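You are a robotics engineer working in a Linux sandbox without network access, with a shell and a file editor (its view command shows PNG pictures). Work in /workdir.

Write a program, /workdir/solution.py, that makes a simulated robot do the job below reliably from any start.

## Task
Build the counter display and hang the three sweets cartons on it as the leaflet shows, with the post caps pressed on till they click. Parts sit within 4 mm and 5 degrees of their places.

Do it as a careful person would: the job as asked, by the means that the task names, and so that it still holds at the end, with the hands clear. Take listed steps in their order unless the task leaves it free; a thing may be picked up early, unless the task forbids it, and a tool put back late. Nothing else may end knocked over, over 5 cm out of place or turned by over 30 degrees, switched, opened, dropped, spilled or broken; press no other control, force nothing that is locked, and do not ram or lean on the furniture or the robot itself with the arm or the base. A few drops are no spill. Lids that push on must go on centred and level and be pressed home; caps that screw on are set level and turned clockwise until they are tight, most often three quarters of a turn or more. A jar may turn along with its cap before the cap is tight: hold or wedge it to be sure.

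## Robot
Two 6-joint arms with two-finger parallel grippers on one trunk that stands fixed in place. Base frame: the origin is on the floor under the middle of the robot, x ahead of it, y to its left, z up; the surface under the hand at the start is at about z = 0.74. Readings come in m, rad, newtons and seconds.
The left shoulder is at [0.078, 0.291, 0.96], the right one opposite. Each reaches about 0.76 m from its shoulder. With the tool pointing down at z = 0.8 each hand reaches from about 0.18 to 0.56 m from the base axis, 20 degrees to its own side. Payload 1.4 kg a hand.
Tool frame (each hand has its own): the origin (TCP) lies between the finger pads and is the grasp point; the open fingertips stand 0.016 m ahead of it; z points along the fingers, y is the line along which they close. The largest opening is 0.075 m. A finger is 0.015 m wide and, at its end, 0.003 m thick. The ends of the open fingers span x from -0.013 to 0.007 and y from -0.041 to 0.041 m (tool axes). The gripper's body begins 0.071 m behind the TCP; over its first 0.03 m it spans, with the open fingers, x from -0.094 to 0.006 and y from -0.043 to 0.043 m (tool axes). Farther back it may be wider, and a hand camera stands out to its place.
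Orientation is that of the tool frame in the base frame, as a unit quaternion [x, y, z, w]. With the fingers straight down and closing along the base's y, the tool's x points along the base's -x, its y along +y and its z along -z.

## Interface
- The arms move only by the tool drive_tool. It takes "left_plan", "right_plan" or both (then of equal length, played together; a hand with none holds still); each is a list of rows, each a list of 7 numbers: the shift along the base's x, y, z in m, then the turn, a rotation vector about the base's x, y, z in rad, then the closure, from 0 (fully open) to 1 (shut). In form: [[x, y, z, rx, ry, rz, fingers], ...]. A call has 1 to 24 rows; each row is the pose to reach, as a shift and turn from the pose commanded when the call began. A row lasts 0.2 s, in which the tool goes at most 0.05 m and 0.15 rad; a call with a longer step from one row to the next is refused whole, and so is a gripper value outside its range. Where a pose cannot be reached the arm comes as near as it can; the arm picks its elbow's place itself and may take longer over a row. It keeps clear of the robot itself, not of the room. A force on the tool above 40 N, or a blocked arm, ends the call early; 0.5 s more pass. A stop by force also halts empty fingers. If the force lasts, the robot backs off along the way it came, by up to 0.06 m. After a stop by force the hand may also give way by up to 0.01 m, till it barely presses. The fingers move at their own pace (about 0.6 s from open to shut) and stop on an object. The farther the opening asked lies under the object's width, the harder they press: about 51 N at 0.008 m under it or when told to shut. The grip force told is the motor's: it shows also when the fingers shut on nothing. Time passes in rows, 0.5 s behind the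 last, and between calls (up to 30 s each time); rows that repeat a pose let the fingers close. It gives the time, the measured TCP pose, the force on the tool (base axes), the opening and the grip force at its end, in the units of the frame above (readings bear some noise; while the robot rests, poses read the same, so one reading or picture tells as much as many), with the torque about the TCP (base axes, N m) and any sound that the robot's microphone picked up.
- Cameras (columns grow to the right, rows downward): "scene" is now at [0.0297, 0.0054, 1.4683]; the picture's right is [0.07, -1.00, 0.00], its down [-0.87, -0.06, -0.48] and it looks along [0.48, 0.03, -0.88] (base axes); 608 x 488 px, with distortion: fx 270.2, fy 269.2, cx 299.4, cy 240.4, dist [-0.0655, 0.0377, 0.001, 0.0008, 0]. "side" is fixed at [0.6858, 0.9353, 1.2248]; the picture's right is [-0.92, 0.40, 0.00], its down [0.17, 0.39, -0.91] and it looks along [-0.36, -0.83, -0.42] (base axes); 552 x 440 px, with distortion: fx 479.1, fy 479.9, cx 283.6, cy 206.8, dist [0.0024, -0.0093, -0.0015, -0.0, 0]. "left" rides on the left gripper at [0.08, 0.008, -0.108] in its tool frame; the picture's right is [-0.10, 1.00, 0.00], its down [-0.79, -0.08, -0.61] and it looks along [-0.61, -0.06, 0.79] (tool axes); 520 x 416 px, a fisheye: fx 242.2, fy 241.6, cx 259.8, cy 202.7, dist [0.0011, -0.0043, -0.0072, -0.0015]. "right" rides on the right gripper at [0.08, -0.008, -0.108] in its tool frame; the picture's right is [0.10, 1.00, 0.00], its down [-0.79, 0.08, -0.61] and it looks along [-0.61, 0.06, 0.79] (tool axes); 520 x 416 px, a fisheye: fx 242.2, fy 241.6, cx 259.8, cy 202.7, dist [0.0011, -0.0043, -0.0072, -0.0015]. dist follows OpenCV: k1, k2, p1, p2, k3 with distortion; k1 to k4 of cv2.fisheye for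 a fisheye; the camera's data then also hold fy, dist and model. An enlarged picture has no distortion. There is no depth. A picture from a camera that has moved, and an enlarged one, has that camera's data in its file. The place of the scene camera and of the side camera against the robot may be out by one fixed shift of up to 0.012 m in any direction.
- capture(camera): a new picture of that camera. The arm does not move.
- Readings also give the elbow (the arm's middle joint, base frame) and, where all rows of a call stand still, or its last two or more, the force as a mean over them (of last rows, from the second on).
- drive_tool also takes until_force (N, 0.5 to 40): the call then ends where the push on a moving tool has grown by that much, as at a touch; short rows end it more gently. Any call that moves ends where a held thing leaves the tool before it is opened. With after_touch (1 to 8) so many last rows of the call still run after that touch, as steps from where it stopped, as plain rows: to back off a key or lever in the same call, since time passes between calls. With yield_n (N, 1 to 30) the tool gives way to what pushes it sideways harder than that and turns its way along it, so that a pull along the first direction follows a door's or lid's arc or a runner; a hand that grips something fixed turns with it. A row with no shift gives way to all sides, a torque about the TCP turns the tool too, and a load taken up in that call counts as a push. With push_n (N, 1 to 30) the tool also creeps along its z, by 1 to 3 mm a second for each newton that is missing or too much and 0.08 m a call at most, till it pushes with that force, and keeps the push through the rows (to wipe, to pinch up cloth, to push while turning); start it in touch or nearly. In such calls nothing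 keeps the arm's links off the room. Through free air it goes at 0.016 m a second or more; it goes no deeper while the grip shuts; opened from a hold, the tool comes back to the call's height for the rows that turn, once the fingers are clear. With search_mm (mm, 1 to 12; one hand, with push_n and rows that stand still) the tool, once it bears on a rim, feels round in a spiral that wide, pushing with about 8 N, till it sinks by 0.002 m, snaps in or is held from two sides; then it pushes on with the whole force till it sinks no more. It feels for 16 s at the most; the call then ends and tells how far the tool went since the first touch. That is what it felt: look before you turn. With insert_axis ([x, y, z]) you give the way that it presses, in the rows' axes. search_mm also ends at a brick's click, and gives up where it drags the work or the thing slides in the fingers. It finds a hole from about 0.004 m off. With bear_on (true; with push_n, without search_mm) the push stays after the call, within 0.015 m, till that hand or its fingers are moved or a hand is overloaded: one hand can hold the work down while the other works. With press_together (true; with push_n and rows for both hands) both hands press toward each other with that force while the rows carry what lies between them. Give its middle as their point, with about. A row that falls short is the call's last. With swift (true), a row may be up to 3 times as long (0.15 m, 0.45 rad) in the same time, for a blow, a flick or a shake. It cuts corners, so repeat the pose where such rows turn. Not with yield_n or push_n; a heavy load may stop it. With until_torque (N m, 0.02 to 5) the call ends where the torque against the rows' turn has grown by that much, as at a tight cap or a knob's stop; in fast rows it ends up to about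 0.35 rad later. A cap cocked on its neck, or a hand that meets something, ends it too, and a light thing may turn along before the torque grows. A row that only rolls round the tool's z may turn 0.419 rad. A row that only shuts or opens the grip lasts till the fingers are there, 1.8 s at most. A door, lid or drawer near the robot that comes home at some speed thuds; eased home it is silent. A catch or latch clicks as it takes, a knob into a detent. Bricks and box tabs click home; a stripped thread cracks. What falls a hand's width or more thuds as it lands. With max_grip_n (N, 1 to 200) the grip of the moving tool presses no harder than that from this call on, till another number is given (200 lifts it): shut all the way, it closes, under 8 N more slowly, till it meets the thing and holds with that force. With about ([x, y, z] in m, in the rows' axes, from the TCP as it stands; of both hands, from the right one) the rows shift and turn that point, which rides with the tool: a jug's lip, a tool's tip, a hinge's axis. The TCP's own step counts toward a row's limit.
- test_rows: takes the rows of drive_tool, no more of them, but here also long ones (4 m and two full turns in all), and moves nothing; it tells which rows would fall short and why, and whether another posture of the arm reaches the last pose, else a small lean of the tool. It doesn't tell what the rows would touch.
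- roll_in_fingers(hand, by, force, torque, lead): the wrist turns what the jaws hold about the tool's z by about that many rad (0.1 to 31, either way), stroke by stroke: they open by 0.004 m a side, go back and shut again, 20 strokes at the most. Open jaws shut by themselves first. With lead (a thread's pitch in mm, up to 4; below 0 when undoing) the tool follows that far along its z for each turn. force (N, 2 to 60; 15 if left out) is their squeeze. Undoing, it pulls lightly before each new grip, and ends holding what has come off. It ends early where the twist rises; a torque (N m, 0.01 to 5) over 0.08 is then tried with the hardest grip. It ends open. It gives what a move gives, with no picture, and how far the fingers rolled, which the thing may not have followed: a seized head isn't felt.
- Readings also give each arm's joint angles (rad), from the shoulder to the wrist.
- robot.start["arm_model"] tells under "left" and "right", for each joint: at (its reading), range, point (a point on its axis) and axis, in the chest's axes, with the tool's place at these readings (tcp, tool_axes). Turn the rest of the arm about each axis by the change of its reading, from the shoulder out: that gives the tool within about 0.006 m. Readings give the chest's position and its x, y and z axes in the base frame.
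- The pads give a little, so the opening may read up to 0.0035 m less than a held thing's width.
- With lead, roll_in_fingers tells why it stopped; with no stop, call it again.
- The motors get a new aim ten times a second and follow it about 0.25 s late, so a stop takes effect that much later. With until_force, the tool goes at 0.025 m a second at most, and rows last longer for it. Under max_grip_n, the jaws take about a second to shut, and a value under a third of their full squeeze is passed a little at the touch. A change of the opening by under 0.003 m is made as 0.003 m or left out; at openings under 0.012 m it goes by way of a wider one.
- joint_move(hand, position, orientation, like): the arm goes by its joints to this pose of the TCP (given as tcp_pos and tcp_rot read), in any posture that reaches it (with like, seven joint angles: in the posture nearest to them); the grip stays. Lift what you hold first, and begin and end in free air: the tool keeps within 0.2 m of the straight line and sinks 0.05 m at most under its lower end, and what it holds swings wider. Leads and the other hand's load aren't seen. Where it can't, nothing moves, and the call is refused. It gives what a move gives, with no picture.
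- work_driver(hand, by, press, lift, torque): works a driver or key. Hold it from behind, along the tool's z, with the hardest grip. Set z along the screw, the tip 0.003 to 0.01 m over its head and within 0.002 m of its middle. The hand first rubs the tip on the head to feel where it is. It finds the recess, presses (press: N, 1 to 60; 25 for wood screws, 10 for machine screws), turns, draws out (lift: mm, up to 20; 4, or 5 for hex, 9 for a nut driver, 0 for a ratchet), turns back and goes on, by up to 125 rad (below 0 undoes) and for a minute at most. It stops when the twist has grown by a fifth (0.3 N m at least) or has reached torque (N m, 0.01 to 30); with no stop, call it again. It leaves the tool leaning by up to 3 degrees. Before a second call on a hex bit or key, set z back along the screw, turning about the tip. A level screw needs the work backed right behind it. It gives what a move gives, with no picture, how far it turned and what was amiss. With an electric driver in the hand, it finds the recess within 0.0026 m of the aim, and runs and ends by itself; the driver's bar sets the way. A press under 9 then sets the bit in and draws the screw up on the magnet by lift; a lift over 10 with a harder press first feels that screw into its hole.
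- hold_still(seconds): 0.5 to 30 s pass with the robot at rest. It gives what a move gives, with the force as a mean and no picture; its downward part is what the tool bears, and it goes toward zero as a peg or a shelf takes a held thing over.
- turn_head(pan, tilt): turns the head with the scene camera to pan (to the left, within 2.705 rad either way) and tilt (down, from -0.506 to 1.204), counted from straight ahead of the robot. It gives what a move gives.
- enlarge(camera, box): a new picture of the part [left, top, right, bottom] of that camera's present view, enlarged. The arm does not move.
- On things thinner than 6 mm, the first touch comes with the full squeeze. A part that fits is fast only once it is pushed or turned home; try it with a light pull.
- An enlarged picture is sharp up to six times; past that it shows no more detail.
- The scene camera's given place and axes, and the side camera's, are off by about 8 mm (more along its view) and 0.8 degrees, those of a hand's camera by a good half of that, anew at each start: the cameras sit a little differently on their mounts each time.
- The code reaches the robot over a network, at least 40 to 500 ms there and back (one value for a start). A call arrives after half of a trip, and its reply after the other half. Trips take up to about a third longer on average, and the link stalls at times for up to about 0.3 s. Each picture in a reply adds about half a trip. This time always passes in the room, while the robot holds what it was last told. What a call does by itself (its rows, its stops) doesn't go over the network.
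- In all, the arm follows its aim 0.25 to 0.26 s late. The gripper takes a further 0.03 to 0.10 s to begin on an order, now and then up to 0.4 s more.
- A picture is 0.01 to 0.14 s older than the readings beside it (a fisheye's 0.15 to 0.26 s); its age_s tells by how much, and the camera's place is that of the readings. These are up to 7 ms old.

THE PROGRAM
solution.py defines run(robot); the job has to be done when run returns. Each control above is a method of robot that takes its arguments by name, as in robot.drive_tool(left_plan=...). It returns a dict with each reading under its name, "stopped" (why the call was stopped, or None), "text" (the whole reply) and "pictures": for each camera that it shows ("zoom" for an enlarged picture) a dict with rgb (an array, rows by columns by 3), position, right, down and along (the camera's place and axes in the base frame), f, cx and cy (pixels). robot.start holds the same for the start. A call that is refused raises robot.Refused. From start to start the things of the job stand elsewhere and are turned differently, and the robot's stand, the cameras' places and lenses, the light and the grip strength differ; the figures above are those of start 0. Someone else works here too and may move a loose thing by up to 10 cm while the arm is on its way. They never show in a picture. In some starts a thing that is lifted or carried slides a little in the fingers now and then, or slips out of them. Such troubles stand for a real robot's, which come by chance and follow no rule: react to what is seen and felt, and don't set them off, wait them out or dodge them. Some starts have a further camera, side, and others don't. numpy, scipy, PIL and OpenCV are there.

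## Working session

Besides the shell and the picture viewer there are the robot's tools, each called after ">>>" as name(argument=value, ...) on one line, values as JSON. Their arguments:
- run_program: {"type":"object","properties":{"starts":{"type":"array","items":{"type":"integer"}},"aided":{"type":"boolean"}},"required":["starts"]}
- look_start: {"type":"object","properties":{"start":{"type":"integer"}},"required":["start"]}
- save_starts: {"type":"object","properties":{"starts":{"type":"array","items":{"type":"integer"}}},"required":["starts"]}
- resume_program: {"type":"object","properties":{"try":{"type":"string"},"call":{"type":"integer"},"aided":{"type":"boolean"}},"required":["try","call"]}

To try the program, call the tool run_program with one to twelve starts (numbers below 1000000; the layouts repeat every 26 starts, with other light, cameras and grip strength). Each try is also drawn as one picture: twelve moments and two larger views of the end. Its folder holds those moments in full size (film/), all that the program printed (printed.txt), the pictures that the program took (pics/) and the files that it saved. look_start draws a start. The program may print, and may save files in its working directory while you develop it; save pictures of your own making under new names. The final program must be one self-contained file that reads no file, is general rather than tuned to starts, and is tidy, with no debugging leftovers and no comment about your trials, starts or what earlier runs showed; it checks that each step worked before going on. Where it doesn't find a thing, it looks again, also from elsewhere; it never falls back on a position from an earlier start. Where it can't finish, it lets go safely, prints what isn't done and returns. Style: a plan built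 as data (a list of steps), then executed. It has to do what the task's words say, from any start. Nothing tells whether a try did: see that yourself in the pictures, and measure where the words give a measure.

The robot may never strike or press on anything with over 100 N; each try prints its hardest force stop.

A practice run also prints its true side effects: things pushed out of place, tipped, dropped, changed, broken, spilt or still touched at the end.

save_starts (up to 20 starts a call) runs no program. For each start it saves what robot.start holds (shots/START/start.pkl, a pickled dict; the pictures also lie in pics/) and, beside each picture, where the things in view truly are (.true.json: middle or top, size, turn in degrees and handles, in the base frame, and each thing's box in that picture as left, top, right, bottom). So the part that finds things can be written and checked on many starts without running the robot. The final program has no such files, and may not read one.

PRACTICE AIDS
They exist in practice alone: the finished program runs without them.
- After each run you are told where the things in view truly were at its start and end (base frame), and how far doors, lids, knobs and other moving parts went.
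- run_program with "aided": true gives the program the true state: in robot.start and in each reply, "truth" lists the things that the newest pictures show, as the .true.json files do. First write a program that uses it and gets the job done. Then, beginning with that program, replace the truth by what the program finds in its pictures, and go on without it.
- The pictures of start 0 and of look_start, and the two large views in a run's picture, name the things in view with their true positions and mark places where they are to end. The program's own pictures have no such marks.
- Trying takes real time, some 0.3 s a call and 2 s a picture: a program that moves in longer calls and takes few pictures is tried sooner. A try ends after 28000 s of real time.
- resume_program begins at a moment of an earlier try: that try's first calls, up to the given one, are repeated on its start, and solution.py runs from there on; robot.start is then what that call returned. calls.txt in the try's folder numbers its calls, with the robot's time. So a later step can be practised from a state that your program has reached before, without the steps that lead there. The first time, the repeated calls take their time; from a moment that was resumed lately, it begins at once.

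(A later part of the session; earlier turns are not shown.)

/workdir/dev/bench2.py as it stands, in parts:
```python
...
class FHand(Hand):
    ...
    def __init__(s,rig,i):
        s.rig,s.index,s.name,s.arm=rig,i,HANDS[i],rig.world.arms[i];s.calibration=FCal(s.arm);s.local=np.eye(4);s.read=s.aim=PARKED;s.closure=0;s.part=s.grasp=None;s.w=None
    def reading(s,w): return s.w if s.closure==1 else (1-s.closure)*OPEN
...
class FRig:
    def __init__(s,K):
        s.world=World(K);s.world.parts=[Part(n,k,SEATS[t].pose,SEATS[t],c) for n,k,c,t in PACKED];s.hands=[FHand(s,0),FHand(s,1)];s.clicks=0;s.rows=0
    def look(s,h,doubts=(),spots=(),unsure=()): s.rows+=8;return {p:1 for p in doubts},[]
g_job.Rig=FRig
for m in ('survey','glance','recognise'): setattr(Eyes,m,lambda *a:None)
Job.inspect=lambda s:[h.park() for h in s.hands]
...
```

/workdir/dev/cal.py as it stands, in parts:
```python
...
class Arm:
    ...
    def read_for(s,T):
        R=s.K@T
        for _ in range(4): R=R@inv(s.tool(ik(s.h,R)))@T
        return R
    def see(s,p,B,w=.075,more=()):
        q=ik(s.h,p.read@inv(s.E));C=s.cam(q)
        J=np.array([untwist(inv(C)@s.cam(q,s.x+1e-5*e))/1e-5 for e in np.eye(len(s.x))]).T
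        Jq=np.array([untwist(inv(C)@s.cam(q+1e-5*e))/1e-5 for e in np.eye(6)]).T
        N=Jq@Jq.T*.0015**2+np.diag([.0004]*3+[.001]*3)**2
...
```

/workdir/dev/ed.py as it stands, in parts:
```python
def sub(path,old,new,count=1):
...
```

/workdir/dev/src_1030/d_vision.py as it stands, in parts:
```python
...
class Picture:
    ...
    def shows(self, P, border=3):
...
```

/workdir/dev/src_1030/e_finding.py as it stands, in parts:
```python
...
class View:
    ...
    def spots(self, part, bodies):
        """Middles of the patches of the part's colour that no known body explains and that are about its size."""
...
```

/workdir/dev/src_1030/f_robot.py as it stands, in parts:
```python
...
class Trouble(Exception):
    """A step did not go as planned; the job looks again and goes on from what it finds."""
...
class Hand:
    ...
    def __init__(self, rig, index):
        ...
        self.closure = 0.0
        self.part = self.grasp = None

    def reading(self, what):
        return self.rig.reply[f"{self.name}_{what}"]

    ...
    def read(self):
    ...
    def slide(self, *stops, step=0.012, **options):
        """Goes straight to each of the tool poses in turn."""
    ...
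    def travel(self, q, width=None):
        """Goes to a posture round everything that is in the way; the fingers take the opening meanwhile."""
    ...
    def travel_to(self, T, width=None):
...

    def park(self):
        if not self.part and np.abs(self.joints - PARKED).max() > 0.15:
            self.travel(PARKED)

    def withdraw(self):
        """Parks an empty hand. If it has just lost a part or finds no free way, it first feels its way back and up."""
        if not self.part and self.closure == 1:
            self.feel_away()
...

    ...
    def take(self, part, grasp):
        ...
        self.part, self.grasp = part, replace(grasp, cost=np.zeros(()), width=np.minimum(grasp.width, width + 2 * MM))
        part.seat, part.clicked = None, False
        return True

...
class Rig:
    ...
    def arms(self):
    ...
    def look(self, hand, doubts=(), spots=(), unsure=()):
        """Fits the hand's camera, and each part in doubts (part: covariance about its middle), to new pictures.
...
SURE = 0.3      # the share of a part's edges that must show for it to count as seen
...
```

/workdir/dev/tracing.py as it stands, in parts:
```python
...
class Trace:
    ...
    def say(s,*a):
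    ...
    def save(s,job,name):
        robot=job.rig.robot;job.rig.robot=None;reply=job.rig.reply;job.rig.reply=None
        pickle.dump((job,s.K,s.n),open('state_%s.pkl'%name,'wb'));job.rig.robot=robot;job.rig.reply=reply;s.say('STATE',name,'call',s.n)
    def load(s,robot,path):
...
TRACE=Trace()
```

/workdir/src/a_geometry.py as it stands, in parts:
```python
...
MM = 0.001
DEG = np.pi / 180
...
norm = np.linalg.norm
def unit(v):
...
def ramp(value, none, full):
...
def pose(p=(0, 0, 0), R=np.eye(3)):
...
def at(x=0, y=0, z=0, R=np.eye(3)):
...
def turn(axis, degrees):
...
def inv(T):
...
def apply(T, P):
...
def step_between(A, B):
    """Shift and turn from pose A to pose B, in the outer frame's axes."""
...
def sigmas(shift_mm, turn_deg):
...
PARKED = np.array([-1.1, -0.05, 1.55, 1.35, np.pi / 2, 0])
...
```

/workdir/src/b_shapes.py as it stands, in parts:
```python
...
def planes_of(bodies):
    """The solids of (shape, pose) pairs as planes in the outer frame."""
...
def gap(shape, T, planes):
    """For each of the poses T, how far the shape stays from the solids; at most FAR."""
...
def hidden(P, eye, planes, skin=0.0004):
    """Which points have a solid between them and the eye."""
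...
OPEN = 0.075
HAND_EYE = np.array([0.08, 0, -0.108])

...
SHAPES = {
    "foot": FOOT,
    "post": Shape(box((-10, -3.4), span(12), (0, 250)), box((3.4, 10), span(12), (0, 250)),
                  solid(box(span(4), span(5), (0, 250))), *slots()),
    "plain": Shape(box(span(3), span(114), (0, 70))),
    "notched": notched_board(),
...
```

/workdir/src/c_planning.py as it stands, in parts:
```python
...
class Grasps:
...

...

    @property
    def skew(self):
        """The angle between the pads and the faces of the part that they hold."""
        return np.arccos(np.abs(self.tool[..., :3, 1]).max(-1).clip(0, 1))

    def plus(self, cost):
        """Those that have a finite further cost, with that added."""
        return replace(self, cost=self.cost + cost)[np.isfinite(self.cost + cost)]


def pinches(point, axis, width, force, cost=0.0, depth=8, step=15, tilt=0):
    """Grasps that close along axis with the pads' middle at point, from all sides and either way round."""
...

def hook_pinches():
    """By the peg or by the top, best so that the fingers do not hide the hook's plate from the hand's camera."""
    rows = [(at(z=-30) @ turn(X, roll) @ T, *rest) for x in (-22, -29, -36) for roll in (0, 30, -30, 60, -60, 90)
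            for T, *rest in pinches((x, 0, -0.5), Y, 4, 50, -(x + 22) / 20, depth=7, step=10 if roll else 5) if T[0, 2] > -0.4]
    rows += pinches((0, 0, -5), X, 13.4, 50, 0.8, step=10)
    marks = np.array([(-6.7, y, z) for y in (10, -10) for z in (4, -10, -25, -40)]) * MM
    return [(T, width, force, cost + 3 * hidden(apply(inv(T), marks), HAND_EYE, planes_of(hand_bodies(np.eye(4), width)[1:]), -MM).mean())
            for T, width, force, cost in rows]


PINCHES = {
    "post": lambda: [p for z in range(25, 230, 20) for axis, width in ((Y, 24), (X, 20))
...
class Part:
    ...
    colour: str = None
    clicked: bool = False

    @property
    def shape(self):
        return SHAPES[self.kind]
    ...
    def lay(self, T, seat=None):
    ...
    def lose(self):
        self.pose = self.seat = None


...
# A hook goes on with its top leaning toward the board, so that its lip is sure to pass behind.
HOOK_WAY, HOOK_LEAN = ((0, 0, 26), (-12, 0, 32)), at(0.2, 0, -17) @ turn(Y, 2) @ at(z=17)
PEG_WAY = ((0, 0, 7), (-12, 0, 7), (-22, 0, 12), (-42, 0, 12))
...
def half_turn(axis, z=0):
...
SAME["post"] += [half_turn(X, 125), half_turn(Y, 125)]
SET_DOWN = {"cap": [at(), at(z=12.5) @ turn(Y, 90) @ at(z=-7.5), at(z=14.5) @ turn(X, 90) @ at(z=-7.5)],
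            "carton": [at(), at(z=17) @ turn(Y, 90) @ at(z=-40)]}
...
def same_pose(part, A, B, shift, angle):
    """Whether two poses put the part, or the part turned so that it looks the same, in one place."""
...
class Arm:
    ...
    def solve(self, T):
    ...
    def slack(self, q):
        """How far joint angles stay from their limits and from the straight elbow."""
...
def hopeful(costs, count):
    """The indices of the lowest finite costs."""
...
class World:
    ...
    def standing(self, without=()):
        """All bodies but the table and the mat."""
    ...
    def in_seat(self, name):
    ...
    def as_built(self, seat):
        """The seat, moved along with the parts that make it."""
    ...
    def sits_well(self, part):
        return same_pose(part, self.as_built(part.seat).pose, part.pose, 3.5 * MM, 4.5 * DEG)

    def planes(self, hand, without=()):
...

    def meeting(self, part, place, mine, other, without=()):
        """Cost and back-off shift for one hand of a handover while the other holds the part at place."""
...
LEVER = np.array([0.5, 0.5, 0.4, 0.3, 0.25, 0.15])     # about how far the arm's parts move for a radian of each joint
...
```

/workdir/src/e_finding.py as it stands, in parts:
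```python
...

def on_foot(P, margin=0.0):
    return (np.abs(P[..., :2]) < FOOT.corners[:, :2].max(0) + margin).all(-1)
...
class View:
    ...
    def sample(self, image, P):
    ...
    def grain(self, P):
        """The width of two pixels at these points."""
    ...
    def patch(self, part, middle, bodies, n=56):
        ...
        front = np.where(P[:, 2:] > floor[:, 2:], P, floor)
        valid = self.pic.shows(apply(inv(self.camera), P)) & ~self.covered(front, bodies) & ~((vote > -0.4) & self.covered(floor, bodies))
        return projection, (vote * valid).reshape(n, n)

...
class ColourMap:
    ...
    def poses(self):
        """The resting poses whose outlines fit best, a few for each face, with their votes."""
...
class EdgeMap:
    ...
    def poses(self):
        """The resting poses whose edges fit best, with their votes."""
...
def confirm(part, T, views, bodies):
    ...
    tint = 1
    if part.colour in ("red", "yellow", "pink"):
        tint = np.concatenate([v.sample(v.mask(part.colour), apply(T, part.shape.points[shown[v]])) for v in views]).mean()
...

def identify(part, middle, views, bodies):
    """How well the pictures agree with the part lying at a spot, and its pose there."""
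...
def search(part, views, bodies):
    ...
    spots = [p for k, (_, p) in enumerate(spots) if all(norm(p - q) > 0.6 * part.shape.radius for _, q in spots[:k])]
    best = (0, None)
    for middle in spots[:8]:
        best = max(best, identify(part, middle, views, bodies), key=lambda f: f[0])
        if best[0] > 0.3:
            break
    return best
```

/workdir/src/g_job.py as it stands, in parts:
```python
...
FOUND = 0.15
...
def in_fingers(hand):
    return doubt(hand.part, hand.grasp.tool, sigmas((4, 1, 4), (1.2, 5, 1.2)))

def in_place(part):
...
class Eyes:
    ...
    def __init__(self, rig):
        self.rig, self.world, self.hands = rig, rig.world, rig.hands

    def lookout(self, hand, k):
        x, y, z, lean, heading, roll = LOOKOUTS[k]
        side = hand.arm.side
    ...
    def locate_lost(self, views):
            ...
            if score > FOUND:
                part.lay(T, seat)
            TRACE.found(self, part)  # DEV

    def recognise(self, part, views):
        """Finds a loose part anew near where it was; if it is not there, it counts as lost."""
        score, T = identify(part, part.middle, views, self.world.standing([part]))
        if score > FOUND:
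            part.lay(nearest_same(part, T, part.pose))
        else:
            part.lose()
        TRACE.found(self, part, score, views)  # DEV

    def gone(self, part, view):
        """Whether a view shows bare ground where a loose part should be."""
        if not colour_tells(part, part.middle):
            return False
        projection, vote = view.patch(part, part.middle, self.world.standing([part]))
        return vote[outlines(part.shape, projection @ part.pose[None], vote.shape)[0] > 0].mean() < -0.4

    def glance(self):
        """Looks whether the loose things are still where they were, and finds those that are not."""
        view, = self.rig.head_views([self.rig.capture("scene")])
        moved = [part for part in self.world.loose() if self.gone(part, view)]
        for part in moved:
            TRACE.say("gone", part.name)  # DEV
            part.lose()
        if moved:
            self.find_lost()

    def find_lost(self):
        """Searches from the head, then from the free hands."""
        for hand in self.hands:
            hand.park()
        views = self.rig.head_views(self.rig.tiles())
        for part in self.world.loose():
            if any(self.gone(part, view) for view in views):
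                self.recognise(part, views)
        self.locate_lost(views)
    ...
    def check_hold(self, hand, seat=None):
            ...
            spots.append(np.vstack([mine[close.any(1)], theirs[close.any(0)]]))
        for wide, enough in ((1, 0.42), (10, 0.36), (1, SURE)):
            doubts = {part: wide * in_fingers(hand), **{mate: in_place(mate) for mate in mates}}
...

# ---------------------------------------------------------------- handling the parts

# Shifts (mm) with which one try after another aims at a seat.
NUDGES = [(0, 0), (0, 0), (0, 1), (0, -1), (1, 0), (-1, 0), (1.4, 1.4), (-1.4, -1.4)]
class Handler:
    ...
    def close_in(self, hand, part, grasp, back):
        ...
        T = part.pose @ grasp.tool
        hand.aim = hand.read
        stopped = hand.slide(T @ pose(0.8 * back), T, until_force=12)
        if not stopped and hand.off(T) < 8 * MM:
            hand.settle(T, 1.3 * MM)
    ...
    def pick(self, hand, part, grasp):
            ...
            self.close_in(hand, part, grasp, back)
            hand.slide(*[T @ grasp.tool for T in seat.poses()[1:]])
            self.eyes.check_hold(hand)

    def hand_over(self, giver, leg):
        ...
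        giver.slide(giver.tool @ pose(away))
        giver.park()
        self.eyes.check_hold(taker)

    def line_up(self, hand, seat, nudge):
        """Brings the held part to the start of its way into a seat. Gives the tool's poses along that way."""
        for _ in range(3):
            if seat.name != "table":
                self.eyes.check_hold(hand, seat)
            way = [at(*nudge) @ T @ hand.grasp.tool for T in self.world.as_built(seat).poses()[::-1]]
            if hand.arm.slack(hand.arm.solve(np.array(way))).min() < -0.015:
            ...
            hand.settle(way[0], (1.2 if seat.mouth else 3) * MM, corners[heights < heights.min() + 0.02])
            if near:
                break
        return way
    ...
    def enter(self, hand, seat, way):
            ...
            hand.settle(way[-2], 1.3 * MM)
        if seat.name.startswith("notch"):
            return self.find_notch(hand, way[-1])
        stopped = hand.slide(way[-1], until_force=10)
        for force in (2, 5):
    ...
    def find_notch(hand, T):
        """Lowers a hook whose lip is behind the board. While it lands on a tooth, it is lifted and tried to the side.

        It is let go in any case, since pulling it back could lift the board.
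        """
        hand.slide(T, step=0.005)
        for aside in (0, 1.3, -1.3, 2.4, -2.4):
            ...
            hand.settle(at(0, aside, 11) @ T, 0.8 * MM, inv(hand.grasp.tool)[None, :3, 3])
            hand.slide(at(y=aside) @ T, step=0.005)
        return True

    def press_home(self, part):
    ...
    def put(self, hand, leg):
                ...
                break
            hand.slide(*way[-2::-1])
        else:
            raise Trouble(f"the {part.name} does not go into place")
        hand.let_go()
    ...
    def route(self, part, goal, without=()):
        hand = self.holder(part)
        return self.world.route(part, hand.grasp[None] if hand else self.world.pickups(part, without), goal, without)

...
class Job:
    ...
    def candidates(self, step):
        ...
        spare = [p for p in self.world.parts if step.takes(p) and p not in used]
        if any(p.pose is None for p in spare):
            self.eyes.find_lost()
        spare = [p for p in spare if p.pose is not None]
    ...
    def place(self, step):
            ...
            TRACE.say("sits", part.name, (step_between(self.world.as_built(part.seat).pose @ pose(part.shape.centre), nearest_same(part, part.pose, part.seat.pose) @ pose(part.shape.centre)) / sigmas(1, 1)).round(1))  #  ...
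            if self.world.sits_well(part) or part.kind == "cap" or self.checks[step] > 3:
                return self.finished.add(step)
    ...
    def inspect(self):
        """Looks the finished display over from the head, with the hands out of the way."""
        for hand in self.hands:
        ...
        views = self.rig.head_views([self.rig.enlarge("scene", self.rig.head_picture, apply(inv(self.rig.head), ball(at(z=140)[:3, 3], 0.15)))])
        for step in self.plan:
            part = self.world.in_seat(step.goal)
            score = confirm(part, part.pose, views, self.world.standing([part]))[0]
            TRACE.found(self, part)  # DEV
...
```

View /tmp/a.png

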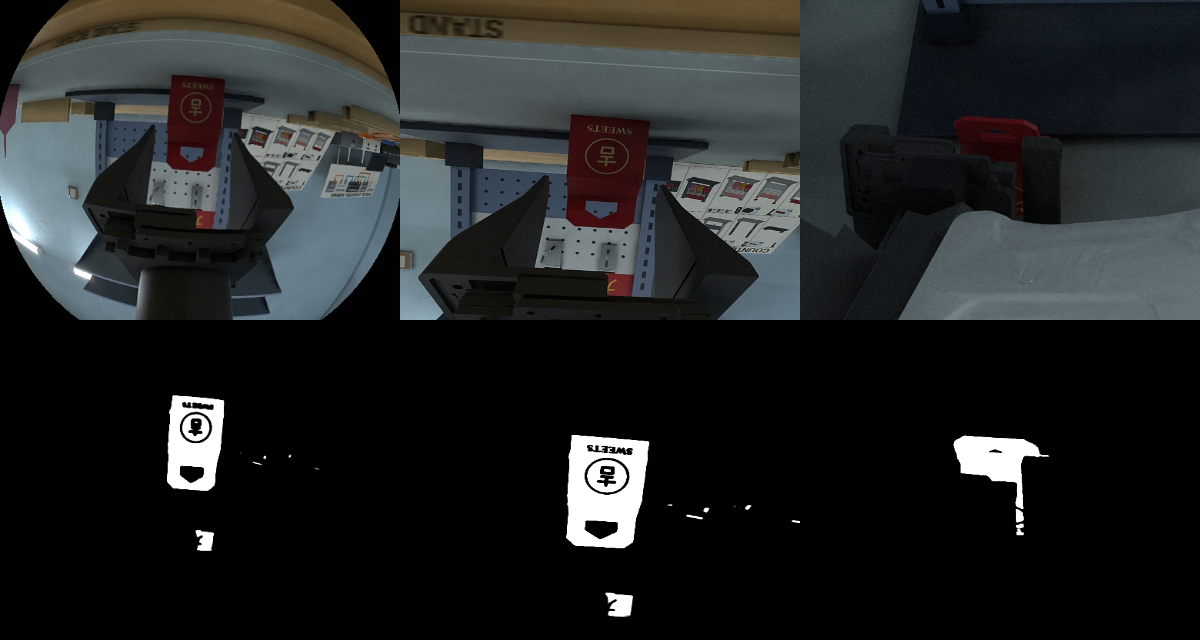

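```bash
cd /workdir; cp -r src dev/src_1210; cat > /tmp/e1.py <<'E'
from ed import sub
# hook grasps
s=open('/workdir/src/c_planning.py').read()
a=s.index('def hook_pinches');b=s.index('PINCHES = {')
s=s[:a]+'''def hook_pinches():
    """By the peg, best at a slant from which the hand's camera still sees the hook's plate, or by the top."""
    by_peg = [(at(z=-30) @ turn(X, roll) @ T, width, force, cost + abs(roll) / 40 + 3 * ramp(T[0, 2], 0.68, 0.45))
              for x in (-22, -29, -36) for roll in (0, 30, -30, 60, -60, 90)
              for T, width, force, cost in pinches((x, 0, -0.5), Y, 4, 50, -(x + 22) / 30, depth=7, step=15 if roll else 5)]
    return by_peg + pinches((0, 0, -5), X, 13.4, 50, 0.3, step=10)


'''+s[b:]
open('/workdir/src/c_planning.py','w').write(s)
sub('c_planning.py','at(0.2, 0, -17) @ turn(Y, 2) @ at(z=17)','at(0.8, 0, -17) @ turn(Y, 4.5) @ at(z=17)')
sub('c_planning.py','''    clicked: bool = False
''','''    clicked: bool = False
    belief: float = 0.0     # how strongly the pictures have shown that a cap is the way round that its pose says
    missed: tuple = ()      # the spots at which a close look did not find it
''')
sub('c_planning.py','''        self.pose = self.seat = None
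''','''        self.pose, self.seat, self.belief = None, None, 0.0
''')
sub('c_planning.py','''SET_DOWN = {''','''TURNED_OVER = half_turn(X, 7.6)     # of a cap
TELLING_SIDE = {"hook": Y, "cap": Z}
SET_DOWN = {''')
sub('c_planning.py','''        return same_pose(part, self.as_built(part.seat).pose, part.pose, 3.5 * MM, 4.5 * DEG)
''','''        shift, angle = (6, 15) if part.kind == "cap" else (3.5, 4.5)
        return same_pose(part, self.as_built(part.seat).pose, part.pose, shift * MM, angle * DEG)
''')
sub('c_planning.py','''    def meeting(self, part, place, mine, other, without=()):''','''    def showing(self, part, grasp, start, eye, n=20000):
        """A posture near start in which a held part turns its telling side to the eye, and the hand's camera sees the mat."""
        arm, planes = self.arms[grasp.hand], self.planes(grasp.hand, [part])
        middles = apply(inv(self.kit), self.rng.uniform([0.22, -0.2, 0.95], [0.42, 0.2, 1.2], (n, 3)))
        places = pose(middles, Rotation.random(n, self.rng).as_matrix()) @ pose(-part.shape.centre)
        tools = places @ grasp.tool
        q = arm.solve(tools)
        facing = np.abs((places[:, :3, :3] @ TELLING_SIDE[part.kind] * unit(eye - middles)).sum(1))
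        astray = 1 + (tools[:, :3, :3] @ HAND_SIGHT * unit(middles)).sum(1)
        cost = np.where(arm.slack(q) > 0.12, 8 * np.abs(facing - 0.8) + 2 * astray + 2 * norm((q - start) * LEVER, axis=1), np.inf)
        best = hopeful(cost, 150)
        best = best[arm.gap(q[best], grasp.width, planes, (part.shape, inv(grasp.tool))) > 0.025]
        covered = [hidden(apply(places[k], part.shape.points), eye, planes_of(arm.bodies(q[k], grasp.width)), -MM).mean() for k in best]
        return q[best[(cost[best] + 6 * np.array(covered)).argmin()]] if len(best) else start

    def meeting(self, part, place, mine, other, without=()):''')
sub('b_shapes.py','HAND_EYE = np.array([0.08, 0, -0.108])','HAND_SIGHT = np.array([-0.61, 0, 0.79])')
# finder
sub('e_finding.py','''def on_foot(P''','''VIVID = ("red", "yellow", "pink")
DULL = [SHAPES[kind] for kind in ("foot", "post", "plain", "notched")]


def on_foot(P''')
sub('e_finding.py','''}


VIVID''','''}
VIVID''')
sub('e_finding.py','''        valid = self.pic.shows(apply(inv(self.camera), P)) & ~self.covered(front, bodies) & ~((vote > -0.4) & self.covered(floor, bodies))
''','''        alike = [body for body in bodies if part.colour not in VIVID or body[0] not in DULL]
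        valid = self.pic.shows(apply(inv(self.camera), P)) & ~self.covered(front, bodies) & ~((vote > -0.4) & self.covered(floor, alike))
''')
sub('e_finding.py','part.colour in ("red", "yellow", "pink")','part.colour in VIVID')
sub('e_finding.py','''def identify(part''','''def hollowness(T, views, bodies):
    """How strongly the views show a cap's mouth where pose T has it: inside, it is dark, and much darker than its rim."""
    x, y = np.mgrid[-11.7:12:0.78, -13.7:14:0.783].reshape(2, -1)
    outer, inner = np.maximum(np.abs(x), np.abs(y) - 2), np.minimum(np.abs(x), np.abs(y) - 2)
    P, found = apply(T, np.c_[x, y, 0 * x] * MM), []
    for view in best_views(views, T[:3, 3], lambda view: view.clear(P, bodies).mean() ** 4):
        facing, clear = -T[:3, 2] @ unit(view.eye - T[:3, 3]), view.clear(P, bodies)
        if facing > 0.25 and clear.mean() > 0.8 and view.grain(P)[0] < 1.4 * MM:
            light = view.sample(view.colours[2], P)
            rim, dark = np.percentile(light[clear & (outer > 10.6) & (inner < 9.5)], 30), np.percentile(light[clear & (outer < 9.5)], 15)
            found.append(np.clip(rim - 2 * dark - 2.7, -0.5 if facing > 0.9 else -1, 1))
    return sum(found)


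def identify(part''')
sub('e_finding.py','''    best = (0, None)
    for middle in spots[:8]:
        best = max(best, identify(part, middle, views, bodies), key=lambda f: f[0])
''','''    best = (0, None)
    for middle in spots[:8]:
        score, T = identify(part, middle, views, bodies)
        best = max(best, (score * 0.7 ** sum(norm(middle - spot) < part.shape.radius for spot in part.missed), T), key=lambda f: f[0])
''')
# hand
sub('f_robot.py','''        self.part = self.grasp = None

''','''        self.part = self.grasp = None
        self.shown = False          # whether the head has measured how the part sits in the fingers

''')
sub('f_robot.py','''        part.seat, part.clicked = None, False
''','''        part.seat, part.clicked, self.shown = None, False, False
''')
sub('f_robot.py','''    def park(self):
        if not self.part and np.abs(self.joints - PARKED).max() > 0.15:
''','''    @property
    def idle(self):
        return not self.part and np.abs(self.joints - PARKED).max() > 0.15

    def park(self):
        if self.idle:
''')
sub('f_robot.py','if not self.part and self.closure == 1:','if self.idle and self.closure == 1:')
# eyes
sub('g_job.py','''    return doubt(hand.part, hand.grasp.tool, sigmas((4, 1, 4), (1.2, 5, 1.2)))''','''    return doubt(hand.part, hand.grasp.tool, sigmas(0.8, 0.6) if hand.shown else sigmas((4, 1, 4), (1.2, 5, 1.2)))''')
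sub('g_job.py','''        self.rig, self.world, self.hands = rig, rig.world, rig.hands

    def lookout''','''        self.rig, self.world, self.hands = rig, rig.world, rig.hands
        self.earlier = {}       # for each loose part, the views of it since it last moved

    def lookout''')
sub('g_job.py','''                part.lay(T, seat)
            TRACE.found''','''                part.lay(T, seat)
                self.earlier[part] = best_views(views, part.middle, lambda view: 1)
                self.tell_way_round(part, views)
            TRACE.found''')
s=open('/workdir/src/g_job.py').read()
a=s.index('    def recognise(');b=s.index('    def gone(')
s=s[:a]+'''    def recognise(self, part, views):
        """Finds a loose part anew near where it was; if it is not there, it counts as lost."""
        bodies, earlier = self.world.standing([part]), self.earlier.pop(part, [])
        score, T = identify(part, part.middle, views, bodies)
        if score > FOUND and earlier and norm(apply(T, part.shape.centre) - part.middle) < 7 * MM:
            both, S = identify(part, part.middle, views + earlier, bodies)
            T, earlier = (S, earlier) if both > 0.75 * score else (T, [])
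        else:
            earlier = []
        if score > FOUND:
            kept = T[:3, 2] @ part.pose[:3, 2]
            T = T @ TURNED_OVER if part.belief * kept < -0.3 else T
            part.lay(nearest_same(part, T, part.pose))
            part.belief *= kept**2
            self.earlier[part] = best_views(views + earlier, part.middle, lambda view: 1)
            self.tell_way_round(part, views)
        else:
            part.missed += (part.middle,)
            part.lose()
        TRACE.found(self, part, score, views)  # DEV

    def tell_way_round(self, part, views):
        """Turns a loose or held cap's pose over if its mouth shows on the other side. Tells whether it did."""
        if part.kind != "cap" or part.seat and part.seat.mates:
            return False
        mouth, crown = (hollowness(T, views, self.world.standing([part])) for T in (part.pose, part.pose @ TURNED_OVER))
        belief = part.belief + mouth - crown
        part.belief = min(abs(belief), 1.3)
        TRACE.say("way round", "%.2f %.2f %.2f" % (mouth, crown, belief), "FLIP" * int(belief < 0))  # DEV
        if belief < 0:
            part.pose = part.pose @ TURNED_OVER
        return belief < 0

'''+s[b:]
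a=s.index('        for wide, enough in ((1, 0.42)');b=s.index('\n\n# ---------------------------------------------------------------- handling')
s=s[:a]+'''        for wide, enough in ((1, SURE if hand.shown else 0.42), (1 if hand.shown else 10, 0.36), (1, SURE), (1, SURE)):
            doubts = {part: wide * in_fingers(hand), **{mate: in_place(mate) for mate in mates}}
            before = [mate.pose for mate in mates]
            quality, views = self.rig.look(hand, doubts, spots or [mine[::7]])
            for mate, T in zip(mates, before):
                mate.pose = mate.pose if self.world.sits_well(mate) else T
            poor = quality[part] < enough
            slid = (part.kind in TELLING_SIDE or poor and wide > 1) and self.seek_in_hand(hand, views, far=poor or not hand.shown)
            if not (poor or slid):
                return views
            hand.shown = False
        if poor:
            raise Trouble(f"the {part.name} is not to be made out in the {hand.name} hand")
        return views

    def seek_in_hand(self, hand, views, far):
        """Tries whether the part fits clearly better slid or swung in the fingers, or turned flat to the pads."""
        part, grasp, tool = hand.part, hand.grasp.tool, hand.tool
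        closing = grasp[:3, 1]
        flat = Rotation.align_vectors([np.sign(closing) * (np.abs(closing) == np.abs(closing).max())], [closing])[0].as_matrix()
        holds = [grasp, pose(grasp[:3, 3], flat @ grasp[:3, :3])][:1 + (hand.grasp.skew > 4 * DEG)]
        moves = [at(x, 0, z + 8) @ turn(Y, a) @ at(z=-8) for a in (0, -15, 15, -30, 30, -50, 50, -75, 75)[:9 if far else 3]
                 for x, z in ((0, 0), (10, 0), (-10, 0), (0, 10))[:4 if far and abs(a) < 20 else 1]]
        bodies = self.world.standing([part])
        present = fit_part(part, part.pose, views, bodies, sigmas(0.4, 0.4))[1]
        fits = [fit_part(part, tool @ move @ inv(hold), views, bodies, sigmas(4, 5)) for hold in holds for move in moves]
        T, match = max(fits, key=lambda fit: fit[1])
        better = match > max(0.4, present + 0.07) and not same_pose(part, T, part.pose, 1.5 * MM, 3 * DEG)
        TRACE.say("seek in hand" if better else "holds", "%.2f %.2f" % (present, match), (step_between(part.pose, T) / sigmas(1, 1)).round())  # DEV
        if better:
            part.pose, hand.grasp = T, replace(hand.grasp, tool=inv(T) @ tool)
        return better

    def present(self, hand):
        """Shows a held hook or cap to the head, as the hand's own camera sees it from one side only. Tells whether it moved."""
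        part = hand.part
        if hand.shown or part.kind not in TELLING_SIDE:
            return False
        self.hands[1 - hand.index].park()
        hand.travel(self.world.showing(part, hand.grasp, hand.joints, self.rig.head[:3, 3]))
        TRACE.say("present", part.name)  # DEV
        if self.tell_way_round(part, self.check_hold(hand)):
            hand.grasp = replace(hand.grasp, tool=TURNED_OVER @ hand.grasp.tool)
            self.check_hold(hand)
        hand.shown = True
        return True

    def astride(self, hand, seat):
        """Whether the held hook's lip is behind the board. If it cannot be seen, it is taken to be."""
        hand.shown = False
        with contextlib.suppress(Trouble):
            self.check_hold(hand, seat)
        x, _, z = apply(inv(self.world.as_built(seat).pose) @ hand.part.pose, np.array([5.2, 0, -17]) * MM)
        TRACE.say("astride", (1000 * np.array([x, z])).round(1))  # DEV
        return x > 0 and z < -4 * MM
'''+s[b:]
open('/workdir/src/g_job.py','w').write(s)
sub('g_job.py','''        hand.aim = hand.read
        stopped = hand.slide(T @ pose(0.8''','''        hand.aim = hand.read
        self.eyes.earlier.pop(part, None)
        stopped = hand.slide(T @ pose(0.8''')
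sub('g_job.py','''            hand.slide(*[T @ grasp.tool for T in seat.poses()[1:]])
            self.eyes.check_hold(hand)
''','''            hand.slide(*[T @ grasp.tool for T in seat.poses()[1:]])
            self.eyes.present(hand) or self.eyes.check_hold(hand)
''')
sub('g_job.py','''        giver.park()
        self.eyes.check_hold(taker)
''','''        giver.park()
        self.eyes.present(taker) or self.eyes.check_hold(taker)
''')
sub('g_job.py','''        for _ in range(3):
            if seat.name != "table":
                self.eyes.check_hold(hand, seat)
''','''        for _ in range(4):
            if self.eyes.present(hand):
                hand.travel_to(self.world.as_built(seat).poses()[-1] @ hand.grasp.tool)
            if seat.name != "table":
                self.eyes.check_hold(hand, seat)
''')
sub('g_job.py','''            if near:
                break''','''            if near and (hand.shown or hand.part.kind not in TELLING_SIDE):
                break''')
sub('g_job.py','''        if seat.name.startswith("notch"):
            return self.find_notch(hand, way[-1])
''','''        if seat.way == HOOK_WAY:
            self.find_notch(hand, way[-1])
            return self.eyes.astride(hand, seat)
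''')
sub('g_job.py','''        """Lowers a hook whose lip is behind the board. While it lands on a tooth, it is lifted and tried to the side.

        It is let go in any case, since pulling it back could lift the board.
        """
''','''        """Lowers a hook whose lip is behind the board. While it lands on a tooth, it is lifted and tried to the side."""
''')
sub('g_job.py','''            hand.slide(at(y=aside) @ T, step=0.005)
        return True
''','''            hand.slide(at(y=aside) @ T, step=0.005)
''')
sub('g_job.py','''            hand.slide(*way[-2::-1])
        else:''','''            hand.slide(*way[-2::-1])
            hand.shown = False
        else:''')
sub('g_job.py','''            hand = self.holder(part)
            if not leg or''','''            if hand := self.holder(part):
                self.eyes.present(hand)
            if not leg or''')
sub('g_job.py','''        if any(p.pose is None for p in spare):
''','''        if all(p.pose is None for p in spare):
''')
sub('g_job.py','self.world.sits_well(part) or part.kind == "cap" or','self.world.sits_well(part) or')
sub('g_job.py','''        """Looks the finished display over from the head, with the hands out of the way."""''','''        """Looks the finished display over from the head. The parts that rest on all the others tell for them."""''')
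sub('g_job.py','''        for step in self.plan:
            part = self.world.in_seat(step.goal)
            score = confirm''','''        for part in [p for p in self.world.parts if p.kind in ("sign", "cap", "carton")]:
            score = confirm''')
sub('/workdir/dev/tracing.py','''job.rig.reply=None
''','''job.rig.reply=None;earlier=job.eyes.earlier;job.eyes.earlier={}
''')
sub('/workdir/dev/tracing.py','job.rig.reply=reply;s.say','job.rig.reply=reply;job.eyes.earlier=earlier;s.say')
sub('/workdir/dev/bench2.py',"s.part=s.grasp=None;s.w=None","s.part=s.grasp=None;s.w=None;s.shown=False")
sub('/workdir/dev/bench2.py',"s.clicks=0;s.rows=0","s.clicks=0;s.rows=0;s.head=inv(K)@at(30,5,1468)")
sub('/workdir/dev/bench2.py',"for m in ('survey','glance','recognise')","for m in ('survey','glance','recognise','seek_in_hand','tell_way_round')")
sub('/workdir/dev/sum.sh','\\|seek\\|','\\|seek\\|FLIP\\|')
E
PYTHONPATH=dev python3 /tmp/e1.py && cd dev && (OMP_NUM_THREADS=1 timeout 560 python3 bench2.py 0 1 2 3 4 5 > /tmp/b1.txt 2>&1 & OMP_NUM_THREADS=1 timeout 560 python3 bench2.py 8 9 25 17 7 6 > /tmp/b2.txt 2>&1; wait; cut -c1-330 /tmp/b1.txt /tmp/b2.txt)
```

```text
0 (0.415 0.08) 5s rows 68s <behind cap 1.1 1.2 4.8> <TROUBLE <lambda>() got an unexpected keyword argument 'far' BUG Traceback (most recent call last):
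  File "/workdir/src/g_job.py", line 620, in execute
    getattr(self, step.action)(step)
    ~~~~~~~~~~~~~~~~~~~~~~~~~~^^^^^^
  File "/workdir/src/g_job.py", line 569, in place
    self.clear_behind()
    ~~~~~~~~~~~~~~~~~^^
  File "/workdir/src/g_job.py", line 529, in clear_behind
    self.put_aside(part)
    ~~~~~~~~~~~~~~^^^^^^
  File "/workdir/src/g_job.py", line 518, in put_aside
    self.handler.bring(part, leg.seat, leg)
    ~~~~~~~~~~~~~~~~~~^^^^^^^^^^^^^^^^^^^^^
  File "/workdir/src/g_job.py", line 431, in bring
    self.pick(self.hands[leg.grasp.hand], part, leg.grasp)
    ~~~~~~~~~^^^^^^^^^^^^^^^^^^^^^^^^^^^^^^^^^^^^^^^^^^^^^
  File "/workdir/src/g_job.py", line 275, in pick
    self.eyes.present(hand) or self.eyes.check_hold(hand)
    ~~~~~~~~~~~~~~~~~^^^^^^
  File "/workdir/src/g_job.py", line 210, in present
    if self.tell_way_round(part, self.check_hold(hand)):
                                 ~~~~~~~~~~~~~~~^^^^^^
  File "/workdir/src/g_job.py", line 176, in check_hold
    slid = (part.kind in TELLING_SIDE or poor and wide > 1) and self.seek_in_hand(hand, views, far=poor or not hand.shown)
                                                                ~~~~~~~~~~~~~~~~~^^^^^^^^^^^^^^^^^^^^^^^^^^^^^^^^^^^^^^^^^
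TypeError: <lambda>() got an unexpected keyword argument 'far'
> <TROUBLE <lambda>() got an unexpected keyword argument 'far' BUG Traceback (most recent call last):
  File "/workdir/src/g_job.py", line 620, in execute
    getattr(self, step.action)(step)
    ~~~~~~~~~~~~~~~~~~~~~~~~~~^^^^^^
  File "/workdir/src/g_job.py", line 566, in place
    self.handler.get_rid(hand)
    ~~~~~~~~~~~~~~~~~~~~^^^^^^
  File "/workdir/src/g_job.py", line 452, in get_rid
    self.put(hand, leg)
    ~~~~~~~~^^^^^^^^^^^
  File "/workdir/src/g_job.py", line 400, in put
    way = self.line_up(hand, seat, nudge)
  File "/workdir/src/g_job.py", line 297, in line_up
    if self.eyes.present(hand):
       ~~~~~~~~~~~~~~~~~^^^^^^
  File "/workdir/src/g_job.py", line 210, in present
    if self.tell_way_round(part, self.check_hold(hand)):
                                 ~~~~~~~~~~~~~~~^^^^^^
  File "/workdir/src/g_job.py", line 176, in check_hold
    slid = (part.kind in TELLING_SIDE or poor and wide > 1) and self.seek_in_hand(hand, views, far=poor or not hand.shown)
                                                                ~~~~~~~~~~~~~~~~~^^^^^^^^^^^^^^^^^^^^^^^^^^^^^^^^^^^^^^^^^
TypeError: <lambda>() got an unexpected keyword argument 'far'
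> <TROUBLE <lambda>() got an unexpected keyword argument 'far' BUG Traceback (most recent call last):
  File "/workdir/src/g_job.py", line 620, in execute
    getattr(self, step.action)(step)
    ~~~~~~~~~~~~~~~~~~~~~~~~~~^^^^^^
  File "/workdir/src/g_job.py", line 566, in place
    self.handler.get_rid(hand)
    ~~~~~~~~~~~~~~~~~~~~^^^^^^
  File "/workdir/src/g_job.py", line 452, in get_rid
    self.put(hand, leg)
    ~~~~~~~~^^^^^^^^^^^
  File "/workdir/src/g_job.py", line 400, in put
    way = self.line_up(hand, seat, nudge)
  File "/workdir/src/g_job.py", line 297, in line_up
    if self.eyes.present(hand):
       ~~~~~~~~~~~~~~~~~^^^^^^
  File "/workdir/src/g_job.py", line 210, in present
    if self.tell_way_round(part, self.check_hold(hand)):
                                 ~~~~~~~~~~~~~~~^^^^^^
  File "/workdir/src/g_job.py", line 176, in check_hold
    slid = (part.kind in TELLING_SIDE or poor and wide > 1) and self.seek_in_hand(hand, views, far=poor or not hand.shown)
                                                                ~~~~~~~~~~~~~~~~~^^^^^^^^^^^^^^^^^^^^^^^^^^^^^^^^^^^^^^^^^
TypeError: <lambda>() got an unexpected keyword argument 'far'
> <TROUBLE <lambda>() got an unexpected keyword argument 'far' BUG Traceback (most recent call last):
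  File "/workdir/src/g_job.py", line 620, in execute
    getattr(self, step.action)(step)
    ~~~~~~~~~~~~~~~~~~~~~~~~~~^^^^^^
  File "/workdir/src/g_job.py", line 566, in place
    self.handler.get_rid(hand)
    ~~~~~~~~~~~~~~~~~~~~^^^^^^
  File "/workdir/src/g_job.py", line 452, in get_rid
    self.put(hand, leg)
    ~~~~~~~~^^^^^^^^^^^
  File "/workdir/src/g_job.py", line 400, in put
    way = self.line_up(hand, seat, nudge)
  File "/workdir/src/g_job.py", line 297, in line_up
    if self.eyes.present(hand):
       ~~~~~~~~~~~~~~~~~^^^^^^
  File "/workdir/src/g_job.py", line 210, in present
    if self.tell_way_round(part, self.check_hold(hand)):
                                 ~~~~~~~~~~~~~~~^^^^^^
  File "/workdir/src/g_job.py", line 176, in check_hold
    slid = (part.kind in TELLING_SIDE or poor and wide > 1) and self.seek_in_hand(hand, views, far=poor or not hand.shown)
                                                                ~~~~~~~~~~~~~~~~~^^^^^^^^^^^^^^^^^^^^^^^^^^^^^^^^^^^^^^^^^
TypeError: <lambda>() got an unexpected keyword argument 'far'
> <TROUBLE <lambda>() got an unexpected keyword argument 'far' BUG Traceback (most recent call last):
  File "/workdir/src/g_job.py", line 620, in execute
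    getattr(self, step.action)(step)
    ~~~~~~~~~~~~~~~~~~~~~~~~~~^^^^^^
  File "/workdir/src/g_job.py", line 566, in place
    self.handler.get_rid(hand)
    ~~~~~~~~~~~~~~~~~~~~^^^^^^
  File "/workdir/src/g_job.py", line 452, in get_rid
    self.put(hand, leg)
    ~~~~~~~~^^^^^^^^^^^
  File "/workdir/src/g_job.py", line 400, in put
    way = self.line_up(hand, seat, nudge)
  File "/workdir/src/g_job.py", line 297, in line_up
    if self.eyes.present(hand):
       ~~~~~~~~~~~~~~~~~^^^^^^
  File "/workdir/src/g_job.py", line 210, in present
    if self.tell_way_round(part, self.check_hold(hand)):
                                 ~~~~~~~~~~~~~~~^^^^^^
  File "/workdir/src/g_job.py", line 176, in check_hold
    slid = (part.kind in TELLING_SIDE or poor and wide > 1) and self.seek_in_hand(hand, views, far=poor or not hand.shown)
                                                                ~~~~~~~~~~~~~~~~~^^^^^^^^^^^^^^^^^^^^^^^^^^^^^^^^^^^^^^^^^
TypeError: <lambda>() got an unexpected keyword argument 'far'
> <TROUBLE <lambda>() got an unexpected keyword argument 'far' BUG Traceback (most recent call last):
  File "/workdir/src/g_job.py", line 620, in execute
    getattr(self, step.action)(step)
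    ~~~~~~~~~~~~~~~~~~~~~~~~~~^^^^^^
  File "/workdir/src/g_job.py", line 566, in place
    self.handler.get_rid(hand)
    ~~~~~~~~~~~~~~~~~~~~^^^^^^
  File "/workdir/src/g_job.py", line 452, in get_rid
    self.put(hand, leg)
    ~~~~~~~~^^^^^^^^^^^
  File "/workdir/src/g_job.py", line 400, in put
    way = self.line_up(hand, seat, nudge)
  File "/workdir/src/g_job.py", line 297, in line_up
    if self.eyes.present(hand):
       ~~~~~~~~~~~~~~~~~^^^^^^
  File "/workdir/src/g_job.py", line 210, in present
    if self.tell_way_round(part, self.check_hold(hand)):
                                 ~~~~~~~~~~~~~~~^^^^^^
  File "/workdir/src/g_job.py", line 176, in check_hold
    slid = (part.kind in TELLING_SIDE or poor and wide > 1) and self.seek_in_hand(hand, views, far=poor or not hand.shown)
                                                                ~~~~~~~~~~~~~~~~~^^^^^^^^^^^^^^^^^^^^^^^^^^^^^^^^^^^^^^^^^
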